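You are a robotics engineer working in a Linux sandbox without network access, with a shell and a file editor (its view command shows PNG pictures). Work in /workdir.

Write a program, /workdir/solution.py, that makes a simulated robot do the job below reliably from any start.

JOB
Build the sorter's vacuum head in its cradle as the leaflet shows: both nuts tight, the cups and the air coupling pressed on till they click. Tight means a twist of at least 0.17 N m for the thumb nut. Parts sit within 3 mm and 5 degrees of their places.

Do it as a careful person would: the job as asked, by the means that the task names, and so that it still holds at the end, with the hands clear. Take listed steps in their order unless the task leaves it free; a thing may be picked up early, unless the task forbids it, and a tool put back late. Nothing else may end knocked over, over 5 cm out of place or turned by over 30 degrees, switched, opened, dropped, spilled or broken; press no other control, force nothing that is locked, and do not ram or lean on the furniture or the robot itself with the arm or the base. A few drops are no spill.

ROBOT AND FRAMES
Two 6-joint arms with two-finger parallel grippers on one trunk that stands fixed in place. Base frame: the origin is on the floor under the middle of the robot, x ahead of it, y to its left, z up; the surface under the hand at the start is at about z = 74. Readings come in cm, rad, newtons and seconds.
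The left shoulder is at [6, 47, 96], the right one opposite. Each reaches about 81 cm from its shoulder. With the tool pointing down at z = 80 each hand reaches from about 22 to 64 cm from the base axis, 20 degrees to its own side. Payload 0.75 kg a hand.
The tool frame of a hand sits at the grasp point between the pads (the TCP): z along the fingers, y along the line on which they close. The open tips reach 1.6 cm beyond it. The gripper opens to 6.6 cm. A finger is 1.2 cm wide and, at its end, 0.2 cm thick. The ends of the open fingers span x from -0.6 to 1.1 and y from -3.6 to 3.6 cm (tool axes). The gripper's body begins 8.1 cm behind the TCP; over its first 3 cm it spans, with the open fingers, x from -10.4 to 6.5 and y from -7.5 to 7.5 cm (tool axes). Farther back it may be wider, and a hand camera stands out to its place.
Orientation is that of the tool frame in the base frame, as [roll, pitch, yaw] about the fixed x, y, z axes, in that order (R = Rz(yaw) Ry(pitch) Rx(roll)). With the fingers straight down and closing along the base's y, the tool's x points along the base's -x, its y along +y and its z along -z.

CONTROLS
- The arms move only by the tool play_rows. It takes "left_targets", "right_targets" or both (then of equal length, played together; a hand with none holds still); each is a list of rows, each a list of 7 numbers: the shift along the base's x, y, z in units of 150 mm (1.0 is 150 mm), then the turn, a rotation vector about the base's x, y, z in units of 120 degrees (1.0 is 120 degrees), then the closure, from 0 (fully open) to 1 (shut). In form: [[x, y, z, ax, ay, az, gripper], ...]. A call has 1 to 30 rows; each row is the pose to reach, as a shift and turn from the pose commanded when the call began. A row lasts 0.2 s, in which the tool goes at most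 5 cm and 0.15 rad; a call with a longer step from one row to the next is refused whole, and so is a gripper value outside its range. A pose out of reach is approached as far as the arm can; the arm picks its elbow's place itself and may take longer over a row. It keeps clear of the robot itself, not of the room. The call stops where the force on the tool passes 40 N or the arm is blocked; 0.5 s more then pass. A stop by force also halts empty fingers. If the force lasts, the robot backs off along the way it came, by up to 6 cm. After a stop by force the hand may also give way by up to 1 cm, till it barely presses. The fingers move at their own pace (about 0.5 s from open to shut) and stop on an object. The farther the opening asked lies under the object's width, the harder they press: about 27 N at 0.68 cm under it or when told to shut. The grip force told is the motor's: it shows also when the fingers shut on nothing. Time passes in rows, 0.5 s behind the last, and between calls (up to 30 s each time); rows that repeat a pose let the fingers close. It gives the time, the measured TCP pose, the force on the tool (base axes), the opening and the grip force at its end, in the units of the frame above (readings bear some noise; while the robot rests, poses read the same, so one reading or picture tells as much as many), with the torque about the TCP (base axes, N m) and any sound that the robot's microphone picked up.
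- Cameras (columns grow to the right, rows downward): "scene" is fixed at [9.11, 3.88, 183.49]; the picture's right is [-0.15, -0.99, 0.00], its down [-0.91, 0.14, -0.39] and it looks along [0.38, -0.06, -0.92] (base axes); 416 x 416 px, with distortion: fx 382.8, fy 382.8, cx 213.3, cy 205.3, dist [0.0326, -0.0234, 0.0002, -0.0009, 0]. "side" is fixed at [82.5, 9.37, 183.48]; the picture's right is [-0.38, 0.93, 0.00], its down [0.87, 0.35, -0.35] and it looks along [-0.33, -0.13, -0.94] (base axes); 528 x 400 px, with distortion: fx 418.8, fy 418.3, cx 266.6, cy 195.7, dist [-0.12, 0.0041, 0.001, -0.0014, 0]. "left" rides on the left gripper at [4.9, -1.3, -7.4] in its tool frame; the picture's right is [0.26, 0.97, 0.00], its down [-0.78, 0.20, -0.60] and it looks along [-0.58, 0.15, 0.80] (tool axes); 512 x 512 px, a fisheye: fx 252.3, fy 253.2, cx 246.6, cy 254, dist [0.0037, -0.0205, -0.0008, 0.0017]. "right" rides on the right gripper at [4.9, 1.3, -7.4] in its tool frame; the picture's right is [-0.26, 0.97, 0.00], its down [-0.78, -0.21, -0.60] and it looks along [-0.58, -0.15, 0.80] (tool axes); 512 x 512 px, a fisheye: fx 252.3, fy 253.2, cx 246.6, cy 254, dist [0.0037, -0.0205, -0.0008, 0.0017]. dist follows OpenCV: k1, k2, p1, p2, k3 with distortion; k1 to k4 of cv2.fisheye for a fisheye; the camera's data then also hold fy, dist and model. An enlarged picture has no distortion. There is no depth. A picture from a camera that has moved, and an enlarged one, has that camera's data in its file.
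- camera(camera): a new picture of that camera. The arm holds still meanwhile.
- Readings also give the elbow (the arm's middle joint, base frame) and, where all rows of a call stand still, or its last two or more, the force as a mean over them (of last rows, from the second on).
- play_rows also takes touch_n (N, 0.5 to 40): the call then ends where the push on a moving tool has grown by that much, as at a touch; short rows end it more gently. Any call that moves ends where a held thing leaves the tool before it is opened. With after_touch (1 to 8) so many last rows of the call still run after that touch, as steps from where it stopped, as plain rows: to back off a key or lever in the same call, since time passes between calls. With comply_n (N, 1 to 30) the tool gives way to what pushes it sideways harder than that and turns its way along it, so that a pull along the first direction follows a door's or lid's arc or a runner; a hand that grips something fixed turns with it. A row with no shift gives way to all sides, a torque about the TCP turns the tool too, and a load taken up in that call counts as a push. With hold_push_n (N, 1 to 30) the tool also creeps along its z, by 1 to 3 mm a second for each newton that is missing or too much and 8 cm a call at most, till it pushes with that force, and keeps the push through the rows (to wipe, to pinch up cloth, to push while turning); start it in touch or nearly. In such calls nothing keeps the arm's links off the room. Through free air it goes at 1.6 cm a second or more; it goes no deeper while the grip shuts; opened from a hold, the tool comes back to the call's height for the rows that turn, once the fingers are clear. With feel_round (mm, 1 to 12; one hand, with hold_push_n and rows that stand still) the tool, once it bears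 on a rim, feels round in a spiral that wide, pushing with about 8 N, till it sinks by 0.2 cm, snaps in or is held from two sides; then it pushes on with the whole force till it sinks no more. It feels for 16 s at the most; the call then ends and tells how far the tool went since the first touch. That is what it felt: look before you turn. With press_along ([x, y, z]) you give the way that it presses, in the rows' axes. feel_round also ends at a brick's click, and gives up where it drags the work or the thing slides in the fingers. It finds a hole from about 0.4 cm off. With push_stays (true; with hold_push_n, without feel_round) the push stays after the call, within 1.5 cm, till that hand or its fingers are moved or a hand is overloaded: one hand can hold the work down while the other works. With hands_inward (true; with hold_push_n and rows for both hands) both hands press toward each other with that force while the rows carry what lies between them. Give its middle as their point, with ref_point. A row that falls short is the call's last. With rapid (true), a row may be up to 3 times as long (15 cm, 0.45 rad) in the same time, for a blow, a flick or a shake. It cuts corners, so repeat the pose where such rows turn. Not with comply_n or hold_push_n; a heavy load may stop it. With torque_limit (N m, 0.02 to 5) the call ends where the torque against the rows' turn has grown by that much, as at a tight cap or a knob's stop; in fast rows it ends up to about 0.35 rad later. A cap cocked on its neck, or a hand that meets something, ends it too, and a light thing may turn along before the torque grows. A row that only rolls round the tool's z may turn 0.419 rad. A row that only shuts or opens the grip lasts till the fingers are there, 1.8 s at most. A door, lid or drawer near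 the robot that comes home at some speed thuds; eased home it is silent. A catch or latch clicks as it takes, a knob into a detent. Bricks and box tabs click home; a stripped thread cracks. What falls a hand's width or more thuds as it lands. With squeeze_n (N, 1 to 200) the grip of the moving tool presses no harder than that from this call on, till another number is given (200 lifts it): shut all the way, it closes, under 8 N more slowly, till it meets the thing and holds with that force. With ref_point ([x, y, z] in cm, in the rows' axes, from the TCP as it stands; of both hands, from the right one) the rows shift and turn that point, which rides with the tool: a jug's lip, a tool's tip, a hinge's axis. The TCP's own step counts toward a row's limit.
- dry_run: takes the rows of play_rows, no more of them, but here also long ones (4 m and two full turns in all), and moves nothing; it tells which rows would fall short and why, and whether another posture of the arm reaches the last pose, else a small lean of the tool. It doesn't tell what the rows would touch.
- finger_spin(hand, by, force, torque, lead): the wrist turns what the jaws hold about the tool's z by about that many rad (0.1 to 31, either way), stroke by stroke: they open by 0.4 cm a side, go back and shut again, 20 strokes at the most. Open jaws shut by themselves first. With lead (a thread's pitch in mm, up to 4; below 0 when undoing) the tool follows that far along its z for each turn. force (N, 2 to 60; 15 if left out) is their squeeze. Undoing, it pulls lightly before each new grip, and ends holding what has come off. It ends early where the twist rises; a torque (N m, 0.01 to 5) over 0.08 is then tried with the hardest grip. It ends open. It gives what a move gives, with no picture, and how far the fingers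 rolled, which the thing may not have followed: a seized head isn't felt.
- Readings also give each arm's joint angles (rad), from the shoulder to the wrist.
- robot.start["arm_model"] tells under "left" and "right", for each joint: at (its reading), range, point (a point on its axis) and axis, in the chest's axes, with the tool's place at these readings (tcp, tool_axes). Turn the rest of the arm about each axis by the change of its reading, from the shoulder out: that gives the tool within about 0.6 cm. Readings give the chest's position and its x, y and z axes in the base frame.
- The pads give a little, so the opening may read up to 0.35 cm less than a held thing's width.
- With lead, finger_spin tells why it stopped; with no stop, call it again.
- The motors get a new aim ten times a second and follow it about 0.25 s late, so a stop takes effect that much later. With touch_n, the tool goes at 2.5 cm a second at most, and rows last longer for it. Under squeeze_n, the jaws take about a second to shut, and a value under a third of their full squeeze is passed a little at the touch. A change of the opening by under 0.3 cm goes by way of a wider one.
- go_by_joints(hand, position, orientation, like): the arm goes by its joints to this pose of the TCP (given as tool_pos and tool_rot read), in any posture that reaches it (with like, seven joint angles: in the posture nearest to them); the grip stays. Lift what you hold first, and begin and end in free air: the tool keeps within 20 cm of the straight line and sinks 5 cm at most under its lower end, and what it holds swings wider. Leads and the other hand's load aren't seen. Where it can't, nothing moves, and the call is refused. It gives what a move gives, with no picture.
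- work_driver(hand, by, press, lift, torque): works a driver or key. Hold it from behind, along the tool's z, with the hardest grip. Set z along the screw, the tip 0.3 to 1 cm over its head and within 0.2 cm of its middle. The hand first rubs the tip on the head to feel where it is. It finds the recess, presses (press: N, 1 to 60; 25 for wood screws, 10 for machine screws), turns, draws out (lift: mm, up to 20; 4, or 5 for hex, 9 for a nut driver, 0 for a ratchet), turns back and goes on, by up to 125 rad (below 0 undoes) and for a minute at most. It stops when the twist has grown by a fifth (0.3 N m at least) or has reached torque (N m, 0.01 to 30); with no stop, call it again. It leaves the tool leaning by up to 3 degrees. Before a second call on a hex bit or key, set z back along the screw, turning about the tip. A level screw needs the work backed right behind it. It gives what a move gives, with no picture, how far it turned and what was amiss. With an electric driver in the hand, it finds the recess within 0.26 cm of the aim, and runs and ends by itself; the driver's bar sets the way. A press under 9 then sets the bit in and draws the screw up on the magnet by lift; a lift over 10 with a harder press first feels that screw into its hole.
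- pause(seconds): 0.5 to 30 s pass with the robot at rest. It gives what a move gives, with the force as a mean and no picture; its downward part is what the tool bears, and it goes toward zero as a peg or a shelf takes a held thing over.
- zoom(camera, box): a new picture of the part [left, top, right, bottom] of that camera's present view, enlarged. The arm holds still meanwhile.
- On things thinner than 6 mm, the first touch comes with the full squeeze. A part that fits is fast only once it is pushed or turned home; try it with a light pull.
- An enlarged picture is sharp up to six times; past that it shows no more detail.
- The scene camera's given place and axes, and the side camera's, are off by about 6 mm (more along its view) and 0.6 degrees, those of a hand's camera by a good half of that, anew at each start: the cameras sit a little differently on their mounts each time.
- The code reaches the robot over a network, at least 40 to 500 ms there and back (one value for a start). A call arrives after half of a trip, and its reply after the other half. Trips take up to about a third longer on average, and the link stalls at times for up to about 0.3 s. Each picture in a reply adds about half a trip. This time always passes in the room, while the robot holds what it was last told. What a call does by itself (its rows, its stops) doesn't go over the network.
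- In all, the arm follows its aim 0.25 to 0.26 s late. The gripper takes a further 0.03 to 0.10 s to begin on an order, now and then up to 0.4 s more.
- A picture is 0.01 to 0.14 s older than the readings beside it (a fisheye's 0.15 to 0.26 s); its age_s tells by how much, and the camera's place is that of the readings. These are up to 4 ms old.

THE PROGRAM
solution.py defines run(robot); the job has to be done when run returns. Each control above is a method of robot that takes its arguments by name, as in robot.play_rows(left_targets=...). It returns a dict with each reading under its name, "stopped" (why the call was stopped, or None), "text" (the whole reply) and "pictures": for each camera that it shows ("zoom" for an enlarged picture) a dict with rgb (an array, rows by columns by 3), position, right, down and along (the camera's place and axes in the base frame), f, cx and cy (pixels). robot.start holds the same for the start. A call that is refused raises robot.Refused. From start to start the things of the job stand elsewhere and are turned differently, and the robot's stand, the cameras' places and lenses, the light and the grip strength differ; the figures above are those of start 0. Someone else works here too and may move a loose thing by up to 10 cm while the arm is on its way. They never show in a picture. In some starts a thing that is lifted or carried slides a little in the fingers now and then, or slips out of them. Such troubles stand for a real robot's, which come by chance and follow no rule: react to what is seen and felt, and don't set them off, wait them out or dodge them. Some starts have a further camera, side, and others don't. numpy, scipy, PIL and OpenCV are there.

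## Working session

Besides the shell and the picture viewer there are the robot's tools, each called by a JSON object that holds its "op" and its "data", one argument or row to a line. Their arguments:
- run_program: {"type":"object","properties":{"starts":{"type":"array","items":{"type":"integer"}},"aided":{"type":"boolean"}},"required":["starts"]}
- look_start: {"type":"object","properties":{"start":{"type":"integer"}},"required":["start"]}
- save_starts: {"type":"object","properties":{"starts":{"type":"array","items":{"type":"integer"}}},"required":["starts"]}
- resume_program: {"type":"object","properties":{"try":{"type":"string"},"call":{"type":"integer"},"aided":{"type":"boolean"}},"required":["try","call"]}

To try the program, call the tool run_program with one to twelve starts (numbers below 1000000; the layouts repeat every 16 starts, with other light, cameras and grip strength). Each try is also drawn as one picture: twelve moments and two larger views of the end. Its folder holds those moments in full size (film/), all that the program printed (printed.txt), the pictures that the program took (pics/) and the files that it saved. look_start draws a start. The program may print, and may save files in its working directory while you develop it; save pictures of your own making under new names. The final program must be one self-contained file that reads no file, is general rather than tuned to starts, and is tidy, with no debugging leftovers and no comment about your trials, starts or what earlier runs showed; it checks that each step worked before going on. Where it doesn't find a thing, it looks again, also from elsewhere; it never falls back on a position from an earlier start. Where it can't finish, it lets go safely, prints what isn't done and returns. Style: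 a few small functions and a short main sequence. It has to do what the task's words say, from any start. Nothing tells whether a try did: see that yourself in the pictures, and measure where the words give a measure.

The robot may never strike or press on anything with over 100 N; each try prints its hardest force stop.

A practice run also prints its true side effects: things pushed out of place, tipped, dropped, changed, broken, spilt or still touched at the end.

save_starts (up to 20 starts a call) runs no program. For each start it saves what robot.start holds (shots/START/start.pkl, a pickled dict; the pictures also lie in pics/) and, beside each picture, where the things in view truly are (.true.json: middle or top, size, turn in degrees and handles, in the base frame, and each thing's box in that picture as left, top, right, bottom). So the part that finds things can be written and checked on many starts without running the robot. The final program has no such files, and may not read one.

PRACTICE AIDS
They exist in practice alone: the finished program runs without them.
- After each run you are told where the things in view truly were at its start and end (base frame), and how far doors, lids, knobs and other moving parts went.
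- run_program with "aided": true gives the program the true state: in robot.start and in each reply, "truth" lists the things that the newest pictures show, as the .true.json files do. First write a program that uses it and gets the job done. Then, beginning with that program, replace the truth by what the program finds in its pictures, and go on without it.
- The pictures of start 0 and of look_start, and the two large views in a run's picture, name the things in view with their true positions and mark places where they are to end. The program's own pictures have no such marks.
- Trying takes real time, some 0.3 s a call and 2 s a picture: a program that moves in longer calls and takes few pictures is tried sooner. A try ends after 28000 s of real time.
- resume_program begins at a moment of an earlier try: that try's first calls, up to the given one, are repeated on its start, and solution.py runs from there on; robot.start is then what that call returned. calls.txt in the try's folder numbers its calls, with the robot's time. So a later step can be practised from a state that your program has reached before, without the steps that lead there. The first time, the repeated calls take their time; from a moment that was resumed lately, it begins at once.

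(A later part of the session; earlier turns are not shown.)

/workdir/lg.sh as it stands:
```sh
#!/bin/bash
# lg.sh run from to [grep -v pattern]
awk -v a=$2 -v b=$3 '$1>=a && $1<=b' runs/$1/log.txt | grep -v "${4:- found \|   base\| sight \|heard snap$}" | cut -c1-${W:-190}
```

```bash
cd /workdir; for s in 0 1 2 3 4; do echo "=== $s"; W=175 ./lg.sh 042_start$s 0 900 '   base\| sight \|heard \| near \| down \| shut \|line_up\|found [cnkb]\|furnish' | grep -A40 'DROP stem\|DROP coupling' | grep 'DROP\|!!\|found stem\|inspect\|route' | tail -22; done
```

```text
=== 0
 245  410 found stem [ 62.7 -28.1  74.4] 0.62 up 1.0 yaw 0
 245  410 found stem [ 62.6 -37.3  74.4] 0.60 up 1.0 yaw 0
 245  410 found stem [ 66.99 -11.41  74.69] 0.51 up -0.1 yaw -135
 245  410 found stem [ 63.5 -32.6  74.4] 0.60 up 1.0 yaw 0
 245  410 route stem [ 62.7 -28.1  74.4] right tilt 50 [ 34.  61.  56. -55.  69. 108.] -> [57.17  6.86 75.92] [ 45.  66.  41.   9.  23. -11.] True 3.2
 247  425 inspect stem [0.72 0.51 0.01 | -0.4 -0.6 -0.0] 1.00^ 0.94^ 0.85^ 0.36^ 0.31L
 276  482 route stem [ 63.5 -32.6  74.4] right tilt 40 [ 27.  61.  50. -42.  72. 102.] -> [57.15  2.26 75.92] [45. 61. 46. -6. 33.  9.] True 2.6
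 279  494 inspect stem [-0.16 0.68 0.17 | -1.3 -0.8 -0.0] 1.03^ 0.98^
 299  526 route stem [ 62.6 -37.3  74.4] right tilt 30 [10. 40. 89.  0. 21. -1.] -> [57.12 -2.34 75.91] [41. 59. 47. -1. 44.  2.] True 2.2
 302  537 inspect stem [0.62 0.82 0.15 | 0.2 -0.9 -0.0] 1.06^ 0.99^
 322  568 !! no way to take the stem to its place; trying again
 351  611 found stem [ 66.99 -11.41  74.69] 0.51 up -0.1 yaw -135
 351  611 !! no way to take the stem to its place; trying again
 377  646 found stem [ 66.99 -11.41  74.69] 0.52 up -0.1 yaw -135
 395  685 found stem [ 66.99 -11.41  74.69] 0.52 up -0.1 yaw -135
 395  685 !! no way to take the stem to its place; trying again
 421  721 found stem [ 66.99 -11.41  74.69] 0.51 up -0.1 yaw -135
 439  760 found stem [ 66.99 -11.41  74.69] 0.51 up -0.1 yaw -135
 439  760 !! no way to take the stem to its place; trying again
 465  796 found stem [ 66.99 -11.41  74.69] 0.51 up -0.1 yaw -135
 483  835 found stem [ 66.99 -11.41  74.69] 0.51 up -0.1 yaw -135
 483  835 !! The vacuum head is not finished: no way to take the stem to its place.
=== 1
 179  344 found stem [ 62.6 -22.8  74.4] 0.62 up 1.0 yaw 0
 179  344 found stem [ 67.29 -14.11  74.69] 0.58 up -0.1 yaw -135
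 179  344 route stem [ 62.5 -32.   74.4] right tilt 50 [  -1.   62.   53.   53.   75. -110.] -> [56.75  7.36 75.94] [46. 66. 41.  7. 23. -9.] True 3.3
 181  364 inspect stem [0.45 0.55 0.03 | 0.1 0.3 -0.0] 0.97^ 0.91^
 201  400 route stem [ 62.5 -27.4  74.4] right tilt 40 [   6.   60.   52.   43.   69. -100.] -> [56.75  2.76 75.95] [ 43.  62.  46.   8.  33. -12.] True 2.6
 204  412 inspect stem [0.44 0.36 0.15 | 0.4 0.1 -0.0] 0.98^ 0.92^
 224  448 route stem [ 62.6 -22.8  74.4] right tilt 30 [ 22.  47.  75.   8.  29. -15.] -> [56.76 -1.84 75.96] [42. 59. 46. -2. 44.  3.] True 2.2
 227  459 inspect stem [0.22 0.22 0.19 | -0.2 -0.3 -0.0] 1.02^ 0.96^
 247  493 route stem [ 67.29 -14.11  74.69] right tilt 45 [28. 67. 47.  3. 20. -4.] -> [ 42.   -31.    70.76] [  10.   52.   81.   27.   86. -151.] False 4.4
 250  508 inspect stem [0.12 0.02 -0.08 | 0.2 -0.2 0.3] 0.54L 0.53L 0.53L 0.53L 0.48L
 264  537 route stem [ 44.34 -31.61  74.68] right tilt 38 [ 42.  29. 132. -97.  31. -32.] -> [56.76 -6.44 75.97] [ 52.  59.  59. -66.  52. 101.] True 3.2
 266  543 inspect stem [0.10 -0.34 -0.08 | 0.8 0.4 -14.6] 1.05L 0.99L 0.38L 0.37L 0.36L
 266  543 route stem [ 44.44 -31.95  74.6 ] right tilt 37 [ 44.  32. 124. -73.  37. -41.] -> [56.76 -6.44 75.97] [ 52.  59.  59. -66.  52. 101.] True 3.2
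 268  546 inspect stem [0.03 0.01 -0.04 | 0.2 0.4 -0.1] 1.06L 0.99L 0.50^ 0.50^ 0.50^
 283  578 !! the right arm did not get there: out of reach; trying again
 320  634 found stem [ 39.66 -31.13  74.69] 0.54 up -0.1 yaw -165
 320  634 route stem [ 39.66 -31.13  74.69] right tilt 38 [22. 58. 64.  4. 96.  6.] -> [56.76 -6.44 75.97] [ 52.  59.  59. -66.  52. 101.] True 2.9
 322  653 inspect stem [0.24 -0.33 -0.08 | 0.1 -0.3 -0.3] 1.02L 0.96L 0.35L 0.33L 0.28L
 336  683 !! the right arm did not get there: out of reach; trying again
 374  740 found stem [ 39.66 -31.23  74.69] 0.54 up -0.1 yaw -165
 392  792 found stem [ 39.66 -31.93  74.69] 0.38 up -0.1 yaw -165
 392  792 !! no stem is to be seen; trying again
=== 2
 183  302 found stem [ 62.6 -23.5  74.4] 0.76 up 1.0 yaw 0
 183  302 found stem [ 62.7 -28.   74.4] 0.72 up 1.0 yaw 0
 183  302 found stem [ 62.5 -37.   74.4] 0.56 up 1.0 yaw 0
 183  302 found stem [ 62.3 -32.6  74.4] 0.59 up 1.0 yaw 0
 183  302 !! no coupling is to be seen; trying again
 207  335 found stem [ 62.6 -23.5  74.4] 0.75 up 1.0 yaw 0
 207  335 found stem [ 62.6 -28.1  74.4] 0.71 up 1.0 yaw 0
 207  335 found stem [ 62.5 -37.   74.4] 0.62 up 1.0 yaw 0
 207  335 found stem [ 63.  -32.4  74.4] 0.61 up 1.0 yaw 0
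 225  369 found stem [ 62.6 -23.5  74.4] 0.75 up 1.0 yaw 0
 225  369 found stem [ 62.6 -28.1  74.4] 0.71 up 1.0 yaw 0
 225  369 found stem [ 62.5 -37.   74.4] 0.58 up 1.0 yaw 0
 225  369 found stem [ 62.2 -32.6  74.4] 0.57 up 1.0 yaw 0
 225  369 !! no coupling is to be seen; trying again
 249  403 found stem [ 62.6 -23.5  74.4] 0.76 up 1.0 yaw 0
 249  403 found stem [ 62.8 -27.9  74.4] 0.71 up 1.0 yaw 0
 249  403 found stem [ 62.6 -37.   74.4] 0.62 up 1.0 yaw 0
 249  403 found stem [ 63.  -32.4  74.4] 0.61 up 1.0 yaw 0
 267  437 found stem [ 62.6 -23.5  74.4] 0.76 up 1.0 yaw 0
 267  437 found stem [ 62.8 -27.9  74.4] 0.71 up 1.0 yaw 0
 267  437 found stem [ 62.3 -36.9  74.4] 0.58 up 1.0 yaw 0
 267  437 found stem [ 62.3 -32.5  74.4] 0.59 up 1.0 yaw 0
=== 3
 202  313 found stem [ 56.6  -22.12  74.69] 0.42 up -0.1 yaw -90
 220  347 found stem [ 63.  -36.6  74.4] 0.68 up 1.0 yaw 0
 220  347 found stem [ 63.1 -32.2  74.4] 0.65 up 1.0 yaw 0
 220  347 found stem [ 63.6 -28.4  74.4] 0.66 up 1.0 yaw 0
 220  347 found stem [ 56.6  -22.12  74.69] 0.42 up -0.1 yaw -90
 220  347 route stem [ 63.  -36.6  74.4] right tilt 50 [  -6.   64.   49.   51.   80. -111.] -> [57.01  6.71 75.97] [ 46.  65.  43.   9.  22. -11.] True 3.1
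 222  363 inspect stem [0.13 -0.20 -0.02 | 0.6 -0.3 -0.0] 0.93^ 0.92^ 0.92^ 0.90^ 0.87^
 242  391 route stem [ 63.1 -32.2  74.4] right tilt 40 [   2.   61.   50.   42.   73. -103.] -> [56.99  2.11 75.97] [45. 61. 48. -6. 32.  9.] True 2.5
 245  402 inspect stem [-0.09 -0.21 0.15 | 0.4 -0.1 -0.0] 0.83^ 0.82^ 0.82^ 0.81^ 0.80^
 265  430 route stem [ 63.6 -28.4  74.4] right tilt 30 [17. 45. 79.  3. 26. -5.] -> [56.96 -2.49 75.98] [41. 58. 48. -1. 43.  2.] True 2.1
 268  440 inspect stem [-0.96 0.50 0.10 | 0.3 -0.6 -0.0] 0.99^ 0.92^ 0.53L 0.51^ -0.05L
 288  467 !! no stem is to be seen; trying again
 317  504 found stem [ 56.6  -22.02  74.69] 0.42 up -0.1 yaw -90
 317  504 route stem [ 56.6  -22.02  74.69] right tilt 7 [ 28.  60.  50.   7.  67. -65.] -> [ 39.66 -28.63  74.69] [ 28.  31. 109.  -3.  33.  15.] False 5.0
 320  517 inspect stem [0.01 0.03 -0.19 | 0.5 0.2 4.7] 0.85L 0.85L 0.85L 0.81L 0.79L
 328  527 !! the right arm did not get there: stopped in row 1 (right hand): the held thing left the tool; the commanded pose is now the measured one; trying again
 359  561 found stem [ 56.93 -21.54  74.69] 0.36 up -0.1 yaw -75
 377  595 found stem [ 56.93 -21.54  74.69] 0.36 up -0.1 yaw -75
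 377  595 !! no stem is to be seen; trying again
 403  627 found stem [ 56.93 -21.54  74.69] 0.36 up -0.1 yaw -75
 421  660 found stem [ 56.93 -21.54  74.69] 0.36 up -0.1 yaw -75
 421  660 !! no stem is to be seen; trying again
=== 4
 213  362 found stem [ 63.3 -27.5  74.4] 0.69 up 1.0 yaw 0
 213  362 found stem [ 63.8 -36.8  74.4] 0.64 up 1.0 yaw 0
 213  362 found stem [58.7  4.9 74.4] 0.58 up 1.0 yaw 0
 213  362 route stem [ 63.3 -27.5  74.4] right tilt 50 [ 34.  63.  51. -54.  70. 106.] -> [57.02  7.05 75.97] [ 46.  66.  41.   8.  23. -10.] True 3.3
 215  377 inspect stem [-0.29 0.24 0.10 | -0.4 -0.5 -0.0] 1.03^ 0.97^
 243  419 route stem [ 63.4 -32.   74.4] right tilt 40 [ 28.  61.  49. -42.  73. 102.] -> [57.    2.45 75.98] [45. 61. 46. -6. 33.  9.] True 2.6
 246  431 inspect stem [-0.46 0.43 0.28 | 0.0 -0.3 -0.0] 1.01^ 0.94^ 0.28L 0.26L 0.25L
 266  462 route stem [ 63.8 -36.8  74.4] right tilt 30 [10. 42. 85. -0. 23.  0.] -> [56.98 -2.15 75.99] [42. 59. 47. -1. 44.  2.] True 2.2
 269  473 inspect stem [-0.91 0.51 0.30 | 0.1 -0.1 -0.0] 1.03^ 0.96^ 0.59^ 0.42L 0.41L
 289  504 !! no way to take the stem to its place; trying again
 318  546 found stem [71.8   3.68 74.69] 0.40 up -0.1 yaw -90
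 336  586 found stem [71.8   3.68 74.69] 0.40 up -0.1 yaw -90
 336  586 !! no stem is to be seen; trying again
 362  620 found stem [71.8   3.68 74.69] 0.40 up -0.1 yaw -90
 380  659 found stem [71.8   3.68 74.69] 0.40 up -0.1 yaw -90
 380  659 !! no stem is to be seen; trying again
 406  691 found stem [71.8   3.68 74.69] 0.38 up -0.1 yaw -90
 424  731 found stem [71.8   3.68 74.69] 0.38 up -0.1 yaw -90
 424  731 !! no stem is to be seen; trying again
 450  764 found stem [71.8   3.68 74.69] 0.41 up -0.1 yaw -90
 468  803 found stem [71.8   3.68 74.69] 0.41 up -0.1 yaw -90
 468  803 !! The vacuum head is not finished: no stem is to be seen.
```

```bash
cd /workdir && wc -l kin.py vis.py things.py see.py arm.py plan.py job.py dbg.py && cat build.sh final.sh && cat job.py
```

```text
  100 kin.py
  241 vis.py
  139 things.py
  108 see.py
  249 arm.py
  128 plan.py
  553 job.py
   82 dbg.py
 1600 total
#!/bin/bash
# build.sh [extra files...] : debug build -> solution.py ; STOP=name stops after that checkpoint
cd /workdir; cat kin.py vis.py things.py see.py arm.py plan.py job.py dbg.py "$@" > solution.py
[ -n "$STOP" ] && echo "STOP='$STOP'" >> solution.py
python -m py_compile solution.py && wc -l solution.py
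#!/bin/bash
cd /workdir; cat kin.py vis.py things.py see.py arm.py plan.py job.py | grep -v '#D$' > solution.py; python -m py_compile solution.py && wc -l solution.py


# ---------------------------------------------------------------- handling a part

# rise: how far above its seat a part first meets it; push: in newtons; clicks: whether it snaps home;
# enough: from how far above its goal it drops home when let go; slack: how far above its seat it may be seen then.
Fit = collections.namedtuple('Fit', 'rise push clicks enough slack')
FITS = {'block': Fit(1.0, 8, False, 0.75, 0.22), 'coupling': Fit(1.2, 12, True, 0, 0.22),
        'stem': Fit(1.8, 7, False, 1.2, 0.5), 'keeper': Fit(4.0, 6, False, 2.8, 0.3),
        'nut': Fit(1.1, 6, False, 0.5, 1.05), 'cup': Fit(1.2, 14, True, 0, 0.22)}
THREAD = 0.6


def likely_poses(view, part, others):
    """How a part may rest, each pose with a bonus: as it was known, and the ways that suit its silhouette."""
    if not part.round:
        return [(0.06, part.pose), (0, raised(part.pose, TABLE - part.at[2]))]
    guesses, fits = [], spot(view, part.name, others, part.middle, 2.5, 0.08)
    for score, pose in fits:
        if score > max(0.2, fits[0][0] - 0.4) and all(pose[:3, 2] @ other[:3, 2] < 0.6 for _, other in guesses):
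            guesses.append((0.4 * (score - fits[0][0]), pose))
    return [(0.06, part.pose), *guesses[:4]]


def inspect(arm, part, things):
    """Measure how a loose part rests, from close by."""
    others, view = without(things, part), arm.look(carry(part.pose, part.points) if part.round else None, 55)
    away, results = rz(np.arctan2(*(part.at - view.pose[:3, 3])[1::-1])), []
    for bonus, guess in likely_poses(view, part, others):
        up = guess[2, :3] ** 2
        for x, y in ((0, 0), (-0.4, 0), (0.4, 0), (0, -0.5), (0, 0.5), (0, -1), (0, 1)):
            fix = locate([view], part.solids, frame(away @ [x, y, 0]) @ guess, [*(0.7 - 0.6 * up), *(0.015 + 0.1 * up)], others, 0.8)
            lies_in_something = up[2] < 0.5 and clearance(carry(fix.pose, part.points), others) < -0.4
            results.append((fix.share + bonus - 0.3 * lies_in_something, fix.pose))
            if fix.share > 0.9:
                break
    if part.name == 'block' and max(share for share, _ in results) < 0.88:
        results += find_tumbled(view, part, others)
    share, pose = max(results, key=lambda result: result[0])
    note('inspect', part.name, show(wgap(part.pose, pose)), ' '.join('%.2f%s' % (s, 'LU^'[[0, -1, 1].index(round(p[2, 2]))]) for s, p in sorted(results, key=lambda r: -r[0])[:5])); snap([view], [(part.solids, pose)], 'inspect')  #D
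    if share < 0.5:
        raise Trouble(f'the {part.name} is not where it was')
    part.pose = pose


def lift(arm, height):
    """Raise the held part. A block too far out is first eased over the cradle's fences by the elbow, and drawn nearer."""
    start, excess, q = arm.goal, overreach(arm, arm.goal), ik(arm.hand, arm.goal)
    if arm.cargo.name == 'block' and excess:
        level = TABLE + 4.8 - start[2, 3]
        for outward, up in ((-3 * np.cos(q[1] + q[2]), 3), (-0.5, level), (-1 - excess, level)):
            arm.slide(frame(rz(q[0]) @ [outward, -1.5 * SIDE[arm.hand], up]) @ start, stride=1.0)
            say(arm, 'haul', arm.goal)  #D
    arm.slide(raised(arm.goal, height))


def take(arm, part, stance, grasp):
    """Grip a part and lift it."""
    pose = stance @ grasp
    pose = raised(pose, max(0, TABLE + 0.05 - carry(pose, hand_points(0))[:, 2].min()))
    arm.grip(part.span + 1.4, squeeze_n=200)
    arm.slide(frame(HOVER * (UP if part.round else stance[:3, 2])) @ pose)
    arm.lower(pose)
    say(arm, 'down', pose)  #D
    arm.grip(0)
    say(arm, 'shut', pose)  #D
    if not 0.55 * part.width < arm.width < part.span + 0.3:
        raise Trouble(f'the fingers missed the {part.name}')
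    arm.cargo, arm.held = part, inv(arm.pose) @ stance
    arm.held[1, 3] = 0
    lift(arm, HOVER + 1)
    arm.weigh()


def check_grip(arm):
    if arm.width < 0.4 * arm.cargo.width:
        raise Trouble(f'the {arm.cargo.name} slipped out of the fingers')


def bring(arm, pose, things):
    arm.travel(pose @ inv(arm.held), without(things, arm.cargo))
    check_grip(arm)


def let_go(arm):
    arm.cargo, arm.load[:] = None, 0
    arm.relax()
    arm.grip(min(arm.width + 1, 6.6), squeeze_n=200)
    arm.slide(raised(arm.goal, HOVER))
    arm.grip(6.6)


def put_down(arm, pose, things):
    bring(arm, raised(pose, HOVER), things)
    arm.lower(raised(pose, -0.1) @ inv(arm.held))
    say(arm, 'put', pose @ inv(arm.held))  #D
    let_go(arm)


def lay_aside(arm, things):
    """Put the held part down on a free stretch of the table."""
    part, others = arm.cargo, without(things, arm.cargo)
    options = [hold for pose in rests(part, others) for hold in holds([arm], part, pose, others, 1, [inv(arm.held)]).values()]
    if options:
        lift(arm, 3)
        put_down(arm, min(options, key=lambda hold: hold.cost).stance, things)


# ---------------------------------------------------------------- the block after a fall

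def rolled(pose, angle, pivot=(0, 0, 1.3)):
    """The block's pose, turned about its length so that the lug rises."""
    return pose @ frame(pivot, turn([angle, 0, 0])) @ frame(np.negative(pivot))


def find_tumbled(view, block, things):
    """Fit a block that may lie askew, on top of something or on its back."""
    along = frame([*block.at[:2], TABLE + 0.2], rz(np.arctan2(block.pose[1, 0], block.pose[0, 0])))
    ways = itertools.product((0, np.pi), (0, -0.4, 0.5, 1.1, 1.57), np.arange(-2, 3) * 0.9, (0, 1.3, 2.6))
    guesses = [rolled(along @ frame(R=rz(end)) @ frame((0, side, up)), roll) for end, roll, side, up in ways]
    for reach in (1.2, 0.8):
        fixes = [locate([view], BLOCK, guess, [1, 0.8, 0.8, 0.2, 0.1, 0.1], things, reach, 0.25) for guess in guesses]
        guesses = [fix.pose for fix in sorted(fixes, key=lambda fix: -fix.share)[:12]]
    return [(fix.share, fix.pose) for fix in fixes if fix.share > 0.7]


def graspable(arm, block, things):
    """The nearest pose to the block's at which it can be gripped; the fingers right it as they close."""
    changes = sorted(itertools.product(np.arange(16) * 0.05, (0, 0.5, 2.6)), key=lambda change: 4 * change[0] + change[1])
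    poses = (raised(rolled(block.pose, angle), up) for angle, up in changes)
    return next((pose for pose in poses if holds([arm], block, pose, without(things, block), 1.4)), block.pose)


def tip_upright(arm, block):
    """Push a block that lies on its back over by its lug."""
    arm.grip(0)
    for height, beside in ((9, 4.8), (5, 4.8), (5, -1.5), (11, -1.5)):
        arm.slide(frame(carry(block.pose, (0, height, beside)), arm.goal[:3, :3]))
    arm.grip(6.6)
    block.pose = rolled(block.pose, -np.pi / 2, (0, -1.8, 0))


# ---------------------------------------------------------------- fitting a part, under the eyes of both hands

def watch(arm, seat, things):
    """Bring a hand to where its camera sees a seat from the side."""
    towards = heading(arm.hand, seat[:3, 3])
    arm.travel(frame(seat[:3, 3] + rz(np.radians(towards)) @ [-17, 0, 10.5], lean(towards, 20)), things)


def stereo(arms, part, seat, things):
    """Both hands' pictures of a part and its seat, their places corrected by what is built so far."""
    built = [thing for thing in things if thing.fixed and thing.name in FITS and thing is not part] or things[:1]
    solids = [Placed(solid, inv(seat) @ thing.pose) for thing in built for solid in thing.solids]
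    around = np.vstack([carry(part.pose, part.points), carry(seat, list(itertools.product((-2, 2), (-2, 2), (-2, 2))))])
    views = [arm.look(around if part.round else None, 15) for arm in arms]
    for view, other in zip(views, arms[::-1]):
        view.screens.append((whole_fingers(other.width), other.pose))
        seen = locate([view], solids, seat, [0.15] * 3 + [0.002] * 3, [part], 0.5, 0.12)
        note('   base %.2f' % seen.share, show(wgap(seat, seen.pose)))  #D
        if seen.share > 0.4:
            view.move(seat @ inv(seen.pose))
    _built[:] = solids, seat  #D
    return views, built


def best_fix(views, part, guesses, spread, things, reach):
    fix = max((locate(views, part.solids, guess, spread, things, reach) for guess in guesses), key=lambda fix: fix.share)
    snap(views, [(part.solids, fix.pose), tuple(_built)], 'measure')  #D
    return fix


def holding(arm, pose):
    """The tool pose that brings the held part to a pose, set as straight as the arm's reach allows."""
    swing = rotvec(arm.goal[:3, :3] @ (pose @ inv(arm.held))[:3, :3].T)
    for share in np.linspace(0, 1, 11):
        goal = frame(pose[:3, 3], turn(share * swing) @ pose[:3, :3]) @ inv(arm.held)
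        if arm.reaches(goal) and arm.reaches(raised(goal, -1.5)):
            break
    if share * norm(swing) > 0.15:
        raise Trouble(f'the {arm.cargo.name} has turned in the fingers')
    return goal


def line_up(arms, pose, seat, things):
    """Hold a part at a pose, and measure how it sits in the fingers until that is settled."""
    arm, part = arms[0], arms[0].cargo
    slip = [0.4, 0.15, 0.4, 0.03, 0.12, 0.005] if part.round else [0.5, 0.15, 0.3, 0.03, 0.1, 0.015]
    for _ in range(3):
        check_grip(arm)
        part.pose = arm.pose @ arm.held
        views, built = stereo(arms, part, seat, things)
        fix = best_fix(views, part, [part.pose], slip, built, 0.8)
        if fix.share < 0.7:
            shifts = [frame(PINCH + [x, 0, z], ry(a)) @ frame(-PINCH) for x, z in ((0, 0), (0, 0.8), (-0.8, 0), (0.8, 0))
                      for a in np.arange(-2, 3) * (0.25 if part.round else 0.1)]
            fix = best_fix(views, part, [arm.pose @ shift @ arm.held for shift in shifts], slip, built, 0.6)
        note('line_up %.2f' % fix.share, show(gap(part.pose, fix.pose)))  #D
        if fix.share < 0.4:
            raise Trouble(f'the {part.name} has shifted in the fingers')
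        change, arm.held = gap(part.pose, fix.pose), inv(arm.pose) @ fix.pose
        if norm(change[:3]) < 0.6 and norm(change[3:]) < 0.07:
            return
        arm.slide(holding(arm, pose))


def press(arm, push, feel=False):
    """Press the held part down, if asked feeling for the way in; tells whether it clicked."""
    arm.sounds = ''
    arm.ways = np.clip((ik(arm.hand, raised(arm.goal, -1)) - ik(arm.hand, arm.goal)) / 0.005, -1, 1)
    arm.turning = ik(arm.hand, arm.goal)
    if feel:
        arm.play([arm.goal] * 3, hold_push_n=push, press_along=[0, 0, -1], feel_round=3)
    else:
        arm.play([arm.goal] * int(6 + 3 * FITS[arm.cargo.name].rise), hold_push_n=push, press_along=[0, 0, -1])
    check_grip(arm)
    return 'snap' in arm.sounds or 'click' in arm.sounds


def insert(arms, seat, things):
    """Bring the held part into its seat. It comes down on a slant, so that no joint stands still in its friction,
    and a little short, since pressing makes the arm reach out."""
    arm, part = arms[0], arms[0].cargo
    rise, push, clicks, enough, _ = FITS[part.name]
    outward = rz(np.radians(heading(arm.hand, seat[:3, 3])))
    far, near, rim = (frame(outward @ [-0.1 - 0.4 * up, 0.35 * SIDE[arm.hand] * up, up + rise + 0.2]) @ seat for up in (3, 1.3, 0))
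    bring(arm, far, things)
    watch(arms[1], seat, without(things, part))
    for attempt in range(6):
        line_up(arms, far, seat, things)
        arm.slide(holding(arm, near), stride=1.0)
        arm.weigh()
        arm.slide(holding(arm, rim), stride=1.0)
        say_part(arm, 'near', arm.held, raised(seat, rise + 0.2))  #D
        clicked = press(arm, push, feel=(attempt + clicks) % 2)
        say_part(arm, 'pressed', arm.held, seat)  #D
        *aside, height = (arm.pose @ arm.held - seat)[:3, 3]
        if clicks and not clicked and height < 0.5 and norm(aside) < 0.8:
            clicked = press(arm, push + 5)
            say_part(arm, 'harder', arm.held, seat)  #D
        if clicked if clicks else height < enough:
            part.pose = seat
            return let_go(arm)
        lift(arm, rise + 3 - height)
        arm.slide(holding(arm, far))
    raise Trouble(f'the {part.name} does not go in')


def find_at_seat(arms, part, seat, things):
    """Measure a part that sits in or on its seat; tells whether it is there."""
    part.pose = raised(seat, 0.3)
    views, built = stereo(arms, part, seat, things)
    guesses = [raised(seat, z) for z in np.arange(0, FITS[part.name].rise + 0.8, 0.5)]
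    part.pose, share, _ = best_fix(views, part, guesses, [0.2, 0.2, 0.3, 0.04, 0.04, 0.005], built, 0.35)
    note('seated', part.name, '%.2f' % share, show(gap(seat, part.pose)))  #D
    return share > 0.5


def sits(part, seat, slack=None):
    off = gap(seat, part.pose)
    return norm(off[:2]) < 0.3 and off[2] < (slack or FITS[part.name].slack) and norm(off[3:5]) < 0.08


# ---------------------------------------------------------------- turning a nut

def nut_hold(arm, seat, roll):
    """The tool pose that rolls about a nut's middle, as upright as the arm can be without stretching fully."""
    at = seat[:3, 3] + 1.8 * UP
    poses = [frame(at, lean(heading(arm.hand, at), tilt) @ rz(roll)) @ frame(-0.9 * UP) for tilt in range(6, 16)]
    return next((pose for pose in poses if arm.reaches(pose, 0.02) and ik(arm.hand, pose)[2] > 0.62), poses[-1])


def straddle(arm, seat, roll):
    """Open the fingers and set them round the nut anew."""
    arm.grip(3.5)
    arm.slide(raised(arm.goal, max(0, (nut_hold(arm, seat, roll) - arm.goal)[2, 3] + 2)))
    arm.roll(roll - ik(arm.hand, arm.goal)[5])
    arm.slide(raised(nut_hold(arm, seat, roll), 2))
    arm.lower(nut_hold(arm, seat, roll))
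    arm.ways[:5] = 0
    say(arm, 'straddle', arm.goal)  #D


def run_down(arm, seat):
    """Turn a nut with light strokes until the twist rises or the fingers ride off it."""
    straddle(arm, seat, -1.3)
    for stroke in range(30):
        arm.grip(0, squeeze_n=10)
        if arm.width < 1.5:
            raise Trouble('the fingers missed the nut')
        stopped = arm.roll(2.6, 0.2, torque_limit=0.22)
        say(arm, 'stroke %d twist %.2f' % (stroke, arm.twist), arm.goal, arm.last)  #D
        if stopped or arm.twist > 0.17 or arm.width < 2.15:
            return
        arm.grip(3.5)
        arm.roll(-2.6)
        arm.weigh([0.5] * 5 + [0])
    raise Trouble('the nut does not run down')


def firm_up(arm, seat):
    """Twist a nut in small steps with a hard grip; gives the twists that it held out against."""
    straddle(arm, seat, -0.4)
    arm.grip(0, squeeze_n=24)
    twists = []
    while len(twists) < 14 and sum(twist > 0.42 for twist in twists) < 3 and not arm.roll(0.05) and arm.width > 2:
        twists.append(arm.twist)
    note('firm', np.round(twists, 2))  #D
    arm.relax()
    return twists


def tighten(arm, nut, seat, things):
    """The twist asked for is 0.17 N m; friction and noise add to the readings, so these must be about twice that."""
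    arm.travel(raised(nut_hold(arm, seat, -1.3), 2.5), without(things, nut))
    twists, firm = [], []
    for _ in range(8):
        if max(twists, default=0) < 0.25:
            run_down(arm, seat)
        twists = firm_up(arm, seat)
        firm += [twist for twist in twists if twist > 0.3]
        if len(firm) >= 8 or sum(twist > 0.36 for twist in firm) >= 3:
            return let_go(arm)
    raise Trouble('the nut does not get tight')


# ---------------------------------------------------------------- the work bench

TRIES = 7
LOOSE = ['keeper', 'block', 'coupling'] + 4 * ['stem'] + 4 * ['cup'] + 2 * ['nut']


class Bench:
    """The robot, and what it knows of the things in front of it."""

    def __init__(self, robot):
        self.arms, self.things = [Arm(robot, hand) for hand in SIDE], []
        self.cameras = [Camera(robot, name) for name in ('scene', 'side') if name in robot.start['pictures']]

    def named(self, name, fixed=True):
        return [thing for thing in self.things if thing.name == name and thing.fixed == fixed]

    def clear(self, but=None):
        for arm in without(self.arms, but):
            arm.park(self.things)

    def room_sights(self):
        wide = [(camera.look(), np.array([55, 0]), 45) for camera in self.cameras]
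        return wide, [(camera.look(square(near, 16), 6), np.array(near), 16)
                      for camera in self.cameras for near in itertools.product((38, 70), (-48, -16, 16, 48))]

    def hand_sights(self):
        sights = []
        for arm in self.arms:
            for x, y in ((38, 40), (62, 36), (50, 16), (36, 8)):
                near = np.array([x, y * SIDE[arm.hand], TABLE])
                arm.travel(aimed(arm, near, 26, 0, 15, 0), self.things, margin=6)
                sights.append((arm.look(), near, 20))
            arm.park(self.things)
        return sights

    def set_up(self, troubles):
        """Find the cradle, and by it correct the arms and the cameras."""
        self.clear()
        for arm in self.arms:
            find_mount(arm)
        fits = [find('cradle', [(camera.look(), np.array([55, 0]), 45)], []) for camera in self.cameras]
        cradle, score = max(fits, key=lambda fit: fit[1])
        if score < 0.5 or troubles % 2:
            cradle, score = find('cradle', self.hand_sights(), [])
        if score < 0.4:
            raise Trouble('the cradle is not to be seen')
        cradle = Thing('cradle', calibrate(self.arms, cradle.pose))
        for camera, (seen, score) in zip(self.cameras, fits):
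            camera.shift += (cradle.at - seen.at) * (score > 0.5)
        note('cradle', cradle.at, [c.shift for c in self.cameras], [np.degrees(a.offsets).round(1) for a in self.arms])  #D
        cradle.fixed, self.things = True, [cradle]
        self.survey()
        return cradle

    def survey(self, needed=None, doubt=False):
        """Find all loose parts anew; the hands look too where the room's cameras leave doubt."""
        self.clear()
        wide, near = self.room_sights()
        if not self.sort_out(wide, near, needed) or doubt:
            sights = self.hand_sights()
            self.sort_out(wide + sights, near + sights, needed)

    def sort_out(self, wide, near, needed):
        """Find the parts in the sights; tells whether the ones needed were found."""
        self.things = [thing for thing in self.things if thing.fixed]
        wanted, missing = collections.Counter(LOOSE) - collections.Counter(thing.name for thing in self.things), set()
        self.furnish('leaflet', wide, carry(self.things[0].pose, (0, 25, 0)), 16)
        for name in wanted.elements():
            part, score = find(name, wide if KINDS[name].slant is None else near, self.things)
            note('found', name, part.at, '%.2f' % score, 'up %.1f' % part.pose[2, 2], 'yaw %.0f' % np.degrees(np.arctan2(part.pose[1, 0], part.pose[0, 0])))  #D
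            if score < 0.42:
                missing.add(name)
                continue
            self.things.append(part)
            if name == 'keeper' and not self.named('stand'):
                self.things.append(Thing('stand', part.pose))
                self.things[-1].fixed = True
            if name == 'stem':
                self.furnish('rack', wide, part.at, 12)
        return needed not in missing if needed else not missing

    def furnish(self, name, wide, near, half):
        """Find something that stays where it is, unless it is known already."""
        if not self.named(name):
            thing, score = find(name, [(view, near, half) for view, _, _ in wide], self.things)
            note('furnish', name, thing.at, '%.2f' % score)  #D
            thing.fixed = True
            if score > 0.45:
                self.things.append(thing)

    def back_off(self):
        """Put down what is held, open the hands and take them out of the way."""
        for arm in sorted(self.arms, key=lambda arm: arm.closure):
            for attempt in range(4):
                try:
                    if attempt < 2 and arm.cargo and arm.width > 0.4 * arm.cargo.width:
                        lay_aside(arm, self.things)
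                    if arm.closure:
                        let_go(arm)
                    arm.park(self.things)
                    break
                except Trouble as trouble:
                    print(trouble)

    def tipped(self, seat):
        """The block's seat, tipped towards the robot as far as the left arm needs to reach it."""
        grasp = grasps(Thing('block', seat))[0]
        poses = [rolled(raised(seat, 0.45), angle, (0, -1.8, 0)) for angle in np.radians(np.arange(11))]
        return next((pose for pose in poses if self.arms[0].reaches(pose @ grasp, 0.01)), poses[-1])

    def move(self, parts, seat):
        """Take one of the parts a leg further towards its seat; gives the part, and whether it has got there."""
        goal, heavy = raised(seat, THREAD * (parts[0].name == 'nut')), parts[0].name == 'block'
        if heavy:
            goal, parts[0].pose = self.tipped(seat), graspable(self.arms[0], parts[0], self.things)
        part, (_, arm, grasp, source, target), last = route(self.arms, parts, goal, self.things)
        note('route', part.name, part.at, arm.hand, 'tilt %.0f' % np.degrees(np.arccos(-(source @ grasp)[2, 2])), np.degrees(ik(arm.hand, source @ grasp)).round(), '->', target[:3, 3], np.degrees(ik(arm.hand, target @ grasp)).round(), last, '%.1f' % _)  #D
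        self.clear(but=arm)
        arm.travel(raised(source @ grasp, HOVER + 3 * heavy), self.things)
        inspect(arm, part, self.things)
        if heavy and part.pose[2, 1] > 0.75:
            tip_upright(arm, part)
            return part, False
        if heavy:
            part.pose = graspable(self.arms[0], part, self.things)
        stance = min(stances(part, part.pose), key=lambda stance: norm(gap(source, stance)[3:]))
        off = gap(source, stance)
        if norm(off[:3]) > 1.2 or norm(off[3:]) > 0.25 or not arm.reaches(stance @ grasp):
            return part, False
        take(arm, part, stance, grasp)
        if last:
            insert([arm, *without(self.arms, arm)], target, self.things)
        else:
            put_down(arm, target, self.things)
            part.pose = target @ inv(stance) @ part.pose
        return part, last

    def deliver(self, parts, seat):
        """Bring one of the parts to its seat."""
        for _ in range(8):
            part, there = self.move(parts, seat)
            if there and not find_at_seat(self.arms, part, seat, self.things):
                raise Trouble(f'the {part.name} is not to be seen at its place')
            if there and sits(part, seat):
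                return part
            parts = [part]
        raise Trouble(f'the {part.name} does not get to its place')

    def screw_down(self, nut, seat):
        arm = min(self.arms, key=lambda arm: norm(nut.at - shoulder(arm.hand)))
        watch(without(self.arms, arm)[0], seat, self.things)
        tighten(arm, nut, seat, self.things)
        if not (find_at_seat(self.arms, nut, seat, self.things) and sits(nut, seat, 0.22)):
            raise Trouble('the nut is not down on the keeper')

    def recover(self, name, seat, doubt):
        """Look where things are after a trouble; gives the part that is at the seat, if there is one."""
        part = Thing(name, seat)
        for arm in self.arms:
            watch(arm, seat, self.things)
        if not find_at_seat(self.arms, part, seat, self.things) or name == 'block' and not sits(part, seat):
            return self.survey(name, doubt)
        part.fixed = True
        self.things.append(part)
        self.survey()
        part.fixed = False
        return part

    def mount(self, troubles, name, seat):
        part = troubles and self.recover(name, seat, doubt=troubles > 1)
        if not self.named(name, fixed=False):
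            raise Trouble(f'no {name} is to be seen')
        if not part or FITS[name].clicks or not sits(part, seat):
            part = self.deliver([part] if part else self.named(name, fixed=False), seat)
        if name == 'nut':
            self.screw_down(part, seat)
        part.pose, part.fixed = part.pose if name == 'block' else seat, True
        return part

    def persist(self, step, *arguments):
        """Do a step, backing off and beginning anew after a trouble; the step is told how many there were."""
        for troubles in range(TRIES):
            try:
                return step(troubles, *arguments)
            except Trouble as trouble:
                if troubles == TRIES - 1:
                    raise
                print(f'{trouble}; trying again')
                self.back_off()

    def fit(self, name, base, at):
        """Bring a part of this name to its seat on a base, and see that it is there."""
        return self.persist(self.mount, name, base.pose @ frame(at))


def build(bench):
    cradle = bench.persist(bench.set_up)
    checkpoint(bench, 'setup')  #D
    block = bench.fit('block', cradle, (0, 0, PLATE))
    checkpoint(bench, 'block')  #D
    bench.fit('coupling', block, (0, PORT, 1.45))
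    checkpoint(bench, 'coupling')  #D
    for x in HOLES:
        bench.fit('stem', block, (x, 0, 0.8))
        checkpoint(bench, 'stem')  #D
    bench.fit('keeper', block, (0, 0, BLOCK_TOP))
    checkpoint(bench, 'keeper')  #D
    for x in STUDS:
        bench.fit('nut', block, (x, 0, KEEPER_TOP))
        checkpoint(bench, 'nut')  #D
    for x in HOLES:
        bench.fit('cup', block, (x, 0, 5.4))
        checkpoint(bench, 'cup')  #D


def run(robot):
    robot = Timed(robot)  #D
    bench = Bench(robot)
    try:
        build(bench)
        print('The vacuum head is built.')
    except Trouble as trouble:
        print(f'The vacuum head is not finished: {trouble}.')
    except Enough: pass  #D
    except Exception: import traceback; note(traceback.format_exc()); print('CRASH')  #D
    finally: finish(robot)  #D
    bench.back_off()
```

```bash
cd /workdir && cat plan.py see.py
```

```text
# ---------------------------------------------------------------- choosing grasps and routes

HOVER = 5.0
Hold = collections.namedtuple('Hold', 'cost stance tool')
Leg = collections.namedtuple('Leg', 'cost arm grasp source target')


def grasps(part):
    """Tool poses in a part's frame."""
    if part.round:
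        return [gripped(part.pinch * UP, lean(0, tilt)) for tilt in range(-180, 180, 5)]
    at, tilt = {'block': ((-2.2, 0, 1.6), 40), 'keeper': ((-7.5, 0, 0.3), 33)}[part.name]
    return [gripped(at, lean(0, tilt, 180)),
            *(gripped(part.pinch * UP, lean(0, tilt, roll)) for tilt in (-15, 0, 15) for roll in (0, 180))]


def stances(part, pose):
    """The frames of a resting part that a grasp may refer to; the fingers close along their y."""
    if part.anyhow:
        pose = frame(Thing(part.name, pose).middle - part.pinch * UP)
    if not part.round:
        turns = [0, np.pi] if part.name == 'keeper' else [0]
    elif abs(pose[2, 2]) > 0.7:
        turns = np.radians(np.arange(0, 360, 10)) + np.arctan2(pose[0, 1], pose[0, 0])
    else:
        turns = np.array([0, np.pi]) + np.arctan2(pose[2, 1], pose[2, 0])
    return [pose @ frame(R=rz(a)) for a in turns]


def strain(arm, pose):
    """How awkward a tool pose is for an arm."""
    tilt = np.arccos(np.clip(-pose[2, 2], -1, 1))
    if tilt > 1.0 or not (arm.reaches(pose, 0.01) and arm.reaches(raised(pose, HOVER))):
        return np.inf
    q = np.abs(ik(arm.hand, pose) - arm.offsets)
    margins = [q[1] - 1.14, 0.85 - q[2], 0.45 - q[4], q[5] - 2.6]
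    return 0.5 * tilt + 0.15 * q[3] + 0.08 * q[5] + np.maximum(margins, 0) @ [10, 2, 2, 2]


def holds(arms, part, pose, things, play, choice=None):
    """The best hold for each arm and grasp that suits a part at a pose."""
    points, frames, found = hand_points(min(part.span + play, 6.6)), stances(part, pose), {}
    for arm, (index, grasp) in itertools.product(arms, enumerate(choice or grasps(part))):
        best = np.inf
        for cost, stance in sorted(((strain(arm, stance @ grasp), stance) for stance in frames), key=lambda option: option[0]):
            if cost >= best:
                break
            P = carry(stance @ grasp, points)
            room = min(clearance(P, things), (P[:, 2] - TABLE + 1.5 * (points[:, 2] > -1) - 0.3).min(), 1.2)
            if room > 0 and cost + 1.2 - room < best:
                best = cost + 1.2 - room
                found[arm, index] = Hold(best, stance, stance @ grasp)
    return found


def free_spots(part, things):
    """Points on free stretches of the table, where a part can be put down to be taken anew."""
    size = norm(part.points, axis=1).max()
    for anchor in ((39, 0), (42, -28), (42, 28)):
        spots = [np.array([anchor[0] + x, anchor[1] + y, TABLE]) for x in range(-6, 7, 3) for y in range(-12, 13, 3)]
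        yield max(spots, key=lambda p: min(clearance(p[None] + UP, things), size + 3) - 0.15 * norm(p[:2] - anchor))


def rests(part, things):
    for at, attitude in itertools.product(free_spots(part, things), attitudes(part.name)[::2 if part.round else 10]):
        pose = frame(at) @ attitude
        pose = raised(pose, TABLE - carry(pose, corners(part.solids))[:, 2].min())
        if clearance(carry(pose, part.points), things) > 1.5:
            yield pose


def sway(arm, start, end):
    """How far a load tips while the joints swing from one tool pose to another."""
    halfway = fk(arm.hand, (ik(arm.hand, start) + ik(arm.hand, end)) / 2)
    return norm((halfway - (start + end) / 2)[2, :3])


def overreach(arm, pose):
    """How much farther out a hand is than where its shoulder can still raise the block."""
    return max(norm((carry(pose, -HAND / 2 * UP) - shoulder(arm.hand))[:2]) - 54, 0)


def easiest(part, sources, targets, after=0.0):
    """The cheapest leg between two sets of holds; the heavy block is to be lifted near by and to stay level."""
    legs = []
    for arm, index in (key for key in sources if key in targets):
        source, target = sources[arm, index], targets[arm, index]
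        cost = source.cost + target.cost + 1.5 + after
        if part.name == 'block':
            cost += 20 * max(sway(arm, source.tool, target.tool) - 0.1, 0) + 0.2 * overreach(arm, source.tool)
        legs.append(Leg(cost, arm, index, source.stance, target.stance))
    return min(legs, key=lambda leg: leg.cost, default=Leg(np.inf, None, None, None, None))


def waypoints(arms, part, targets, things):
    """The holds for each way to rest a part on the table, with the cost of going on from there in one or two legs."""
    stops = [holds(arms, part, pose, things, 1.4) for pose in rests(part, things)]
    direct = [(stop, easiest(part, stop, targets).cost) for stop in stops]
    onward = sorted(direct, key=lambda option: option[1])[:10]
    return [(stop, min(cost, *(easiest(part, stop, *option).cost for option in onward))) for stop, cost in direct]


def nearer(arms, part, things):
    """The leg that brings a part to the middle of the table as it lies, gripped from any side."""
    part.anyhow, height = True, carry(part.pose, corners(part.solids))[:, 2].min()
    sources = holds(arms, part, part.pose, things, 1.4)
    poses = [frame(at - [*part.middle[:2], height]) @ part.pose for at in free_spots(part, things)]
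    return min((easiest(part, sources, holds(arms, part, pose, things, 1.4)) for pose in poses), key=lambda leg: leg.cost)


def route(arms, parts, goal, things):
    """Choose one of the parts and the first leg of its way to a goal; tell also whether that leg ends there."""
    for part in parts:
        part.anyhow = False
    sources = {part: holds(arms, part, part.pose, without(things, part), 1.4) for part in parts}
    targets = holds(arms, parts[0], goal, without(things, *parts), 0.8)
    options = [(part, easiest(part, sources[part], targets), True) for part in parts]
    if min(leg.cost for _, leg, _ in options) > 4.5:
        stops = waypoints(arms, parts[0], targets, without(things, parts[0]))
        options += [(part, easiest(part, sources[part], *stop), False) for part in parts for stop in stops]
    part, leg, last = min(options, key=lambda option: option[1].cost)
    if leg.cost == np.inf and part.round:
        leg, last = nearer(arms, part, without(things, part)), False
    if leg.cost == np.inf:
        raise Trouble(f'no way to take the {part.name} to its place')
    return part, leg._replace(grasp=grasps(part)[leg.grasp]), last


# ---------------------------------------------------------------- finding things by their paint

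# Green over red, blue over green, and brightness: as logarithms, against the table's colour.
PAINTS = {'table': (0, 0, -.1), 'black': (.1, .16, -.9), 'silver': (.1, .16, .1), 'green': (.85, -.2, -.4),
          'blue': (.35, .8, -.4), 'red': (-1.1, -.1, -.5), 'yellow': (-.2, -.7, -.3)}


def table_colour(view):
    grid = np.stack(np.meshgrid(np.arange(28, 60.), np.arange(-50, 50.), TABLE), axis=-1)[:, :, 0]
    uv = view.pixels(grid)
    colours = view.colours(uv)[view.shows(uv)]
    warmth = colours[:, 0] - colours[:, 2]
    return np.median(colours[warmth >= np.percentile(warmth, 30)], axis=0)


class Chart:
    """A picture laid flat just above the table, round a point, and sorted by paint."""

    def __init__(self, view, near, half, pixel):
        self.eye, self.pixel, self.corner = view.pose[:3, 3], pixel, np.r_[near[:2] - half, TABLE + 1.5]
        steps = np.arange(0, 2 * half, pixel)
        X = self.corner + np.stack(np.meshgrid(steps, steps, 0), axis=-1)[:, :, 0]
        uv = view.pixels(X)
        seen = view.shows(uv, 0)
        for solids, place in view.screens:
            for solid in solids:
                seen[seen] = ~solid.hides(carry(inv(place), X[seen]), carry(inv(place), self.eye))
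        r, g, b = np.log((view.colours(uv) + 8) / (view.table + 8)).transpose(2, 0, 1)
        unlike = [(g - r - u) ** 2 + (b - g - v) ** 2 + ((r + g + b) / 3 - w) ** 2 / 16 for u, v, w in PAINTS.values()]
        self.paint = np.argmin(unlike, axis=0) * seen

    def cover(self, solids, pose):
        """The silhouette of solids."""
        shape = np.zeros(self.paint.shape, np.uint8)
        for piece in (piece for solid in solids for piece in solid.pieces):
            rays = carry(pose, piece) - self.eye
            flat = self.eye - self.corner + rays * (self.corner[2] - self.eye[2]) / np.minimum(rays[:, 2:], -1)
            cv2.fillConvexPoly(shape, cv2.convexHull((16 * flat[:, :2] / self.pixel).astype(np.int32)), 1, shift=4)
        return shape

    def grown(self, shape, by):
        return cv2.dilate(shape, np.ones((2 * round(by / self.pixel) + 1,) * 2))

    def unexplained(self, paints, known):
        """Where these paints show and no known thing accounts for them."""
        taken = np.zeros(self.paint.shape, np.uint8)
        for thing in known:
            for coat, solids in thing.coats.items():
                if set(coat.split()) & set(paints.split()):
                    taken |= self.cover(solids, thing.pose)
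        shown = np.isin(self.paint, [list(PAINTS).index(paint) for paint in paints.split()])
        return (shown & (self.grown(taken, 0.4) == 0)).astype(np.float32)


def spot(view, name, known, near, half, pixel):
    """Each way in which a thing may rest near a point, with how well its silhouette fits, best first."""
    kind, near = KINDS[name], np.r_[near[:2], TABLE]
    size = max(norm(corners(solids), axis=1).max() for solids in kind.coats.values())
    chart, play, fits = Chart(view, near, half + size + 1, pixel), round(half / pixel), []
    masks = [chart.unexplained(paints, known) for paints in kind.coats]
    for attitude in attitudes(name) if masks[0].any() else ():
        pose = frame(near) @ attitude
        shapes = [chart.cover(solids, pose) for solids in kind.coats.values()]
        rims = [chart.grown(shape, 0.5 + size / 15) for shape in shapes]
        x, y, w, h = cv2.boundingRect(np.max(rims, axis=0))
        left, top = max(x - play, 0), max(y - play, 0)
        if all(shape.any() for shape in shapes):
            fit = sum(cv2.matchTemplate(mask[top:y + h + play, left:x + w + play], (2 * shape - np.float32(rim))[y:y + h, x:x + w],
                                        cv2.TM_CCORR) / shape.sum() for mask, shape, rim in zip(masks, shapes, rims))
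            _, score, _, (u, v) = cv2.minMaxLoc(fit / len(masks))
            fits.append((score - kind.doubt * (attitude[2, 2] < 0.9), frame([(left + u - x) * pixel, (top + v - y) * pixel, 0]) @ pose))
    return sorted(fits, key=lambda fit: -fit[0]) or [(0.0, frame(near))]


def square(near, half):
    return np.array([(near[0] + x, near[1] + y, TABLE) for x in (-half, half) for y in (-half, half)])


class Camera:
    """shift corrects the place that the camera is said to have."""

    def __init__(self, robot, name):
        self.robot, self.name, self.lens = robot, name, View(robot.start['pictures'][name])
        self.shift, self.table = np.zeros(3), table_colour(self.lens)

    def look(self, points=None, margin=25):
        """A picture, enlarged round the given points."""
        if points is None:
            view = View(self.robot.camera(camera=self.name)['pictures'][self.name])
        else:
            uv = self.lens.pixels(points)
            half = np.clip(np.ptp(uv, axis=0).max() / 2 + margin, 45, 170)
            middle = np.clip((uv.min(axis=0) + uv.max(axis=0)) / 2, half, self.lens.size - half)
            view = View(self.robot.zoom(camera=self.name, box=[int(v) for v in (*middle - half, *middle + half)])['pictures']['zoom'])
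        view.pose, view.table = frame(self.shift) @ view.pose, self.table
        return view


def find(name, sights, known):
    """The best fit for a thing in any sight: a picture with the middle and half the side of the square to search."""
    large = KINDS[name].slant is None
    pixel = 0.5 if large else 0.2
    fits = [(*spot(view, name, known, near, half, pixel)[0], view) for view, near, half in sights]
    _, pose, view = max(fits, key=lambda fit: fit[0])
    score, pose = spot(view, name, known, pose[:3, 3] if large else Thing(name, pose).middle, 2, pixel / 2)[0]
    return Thing(name, pose), score
```

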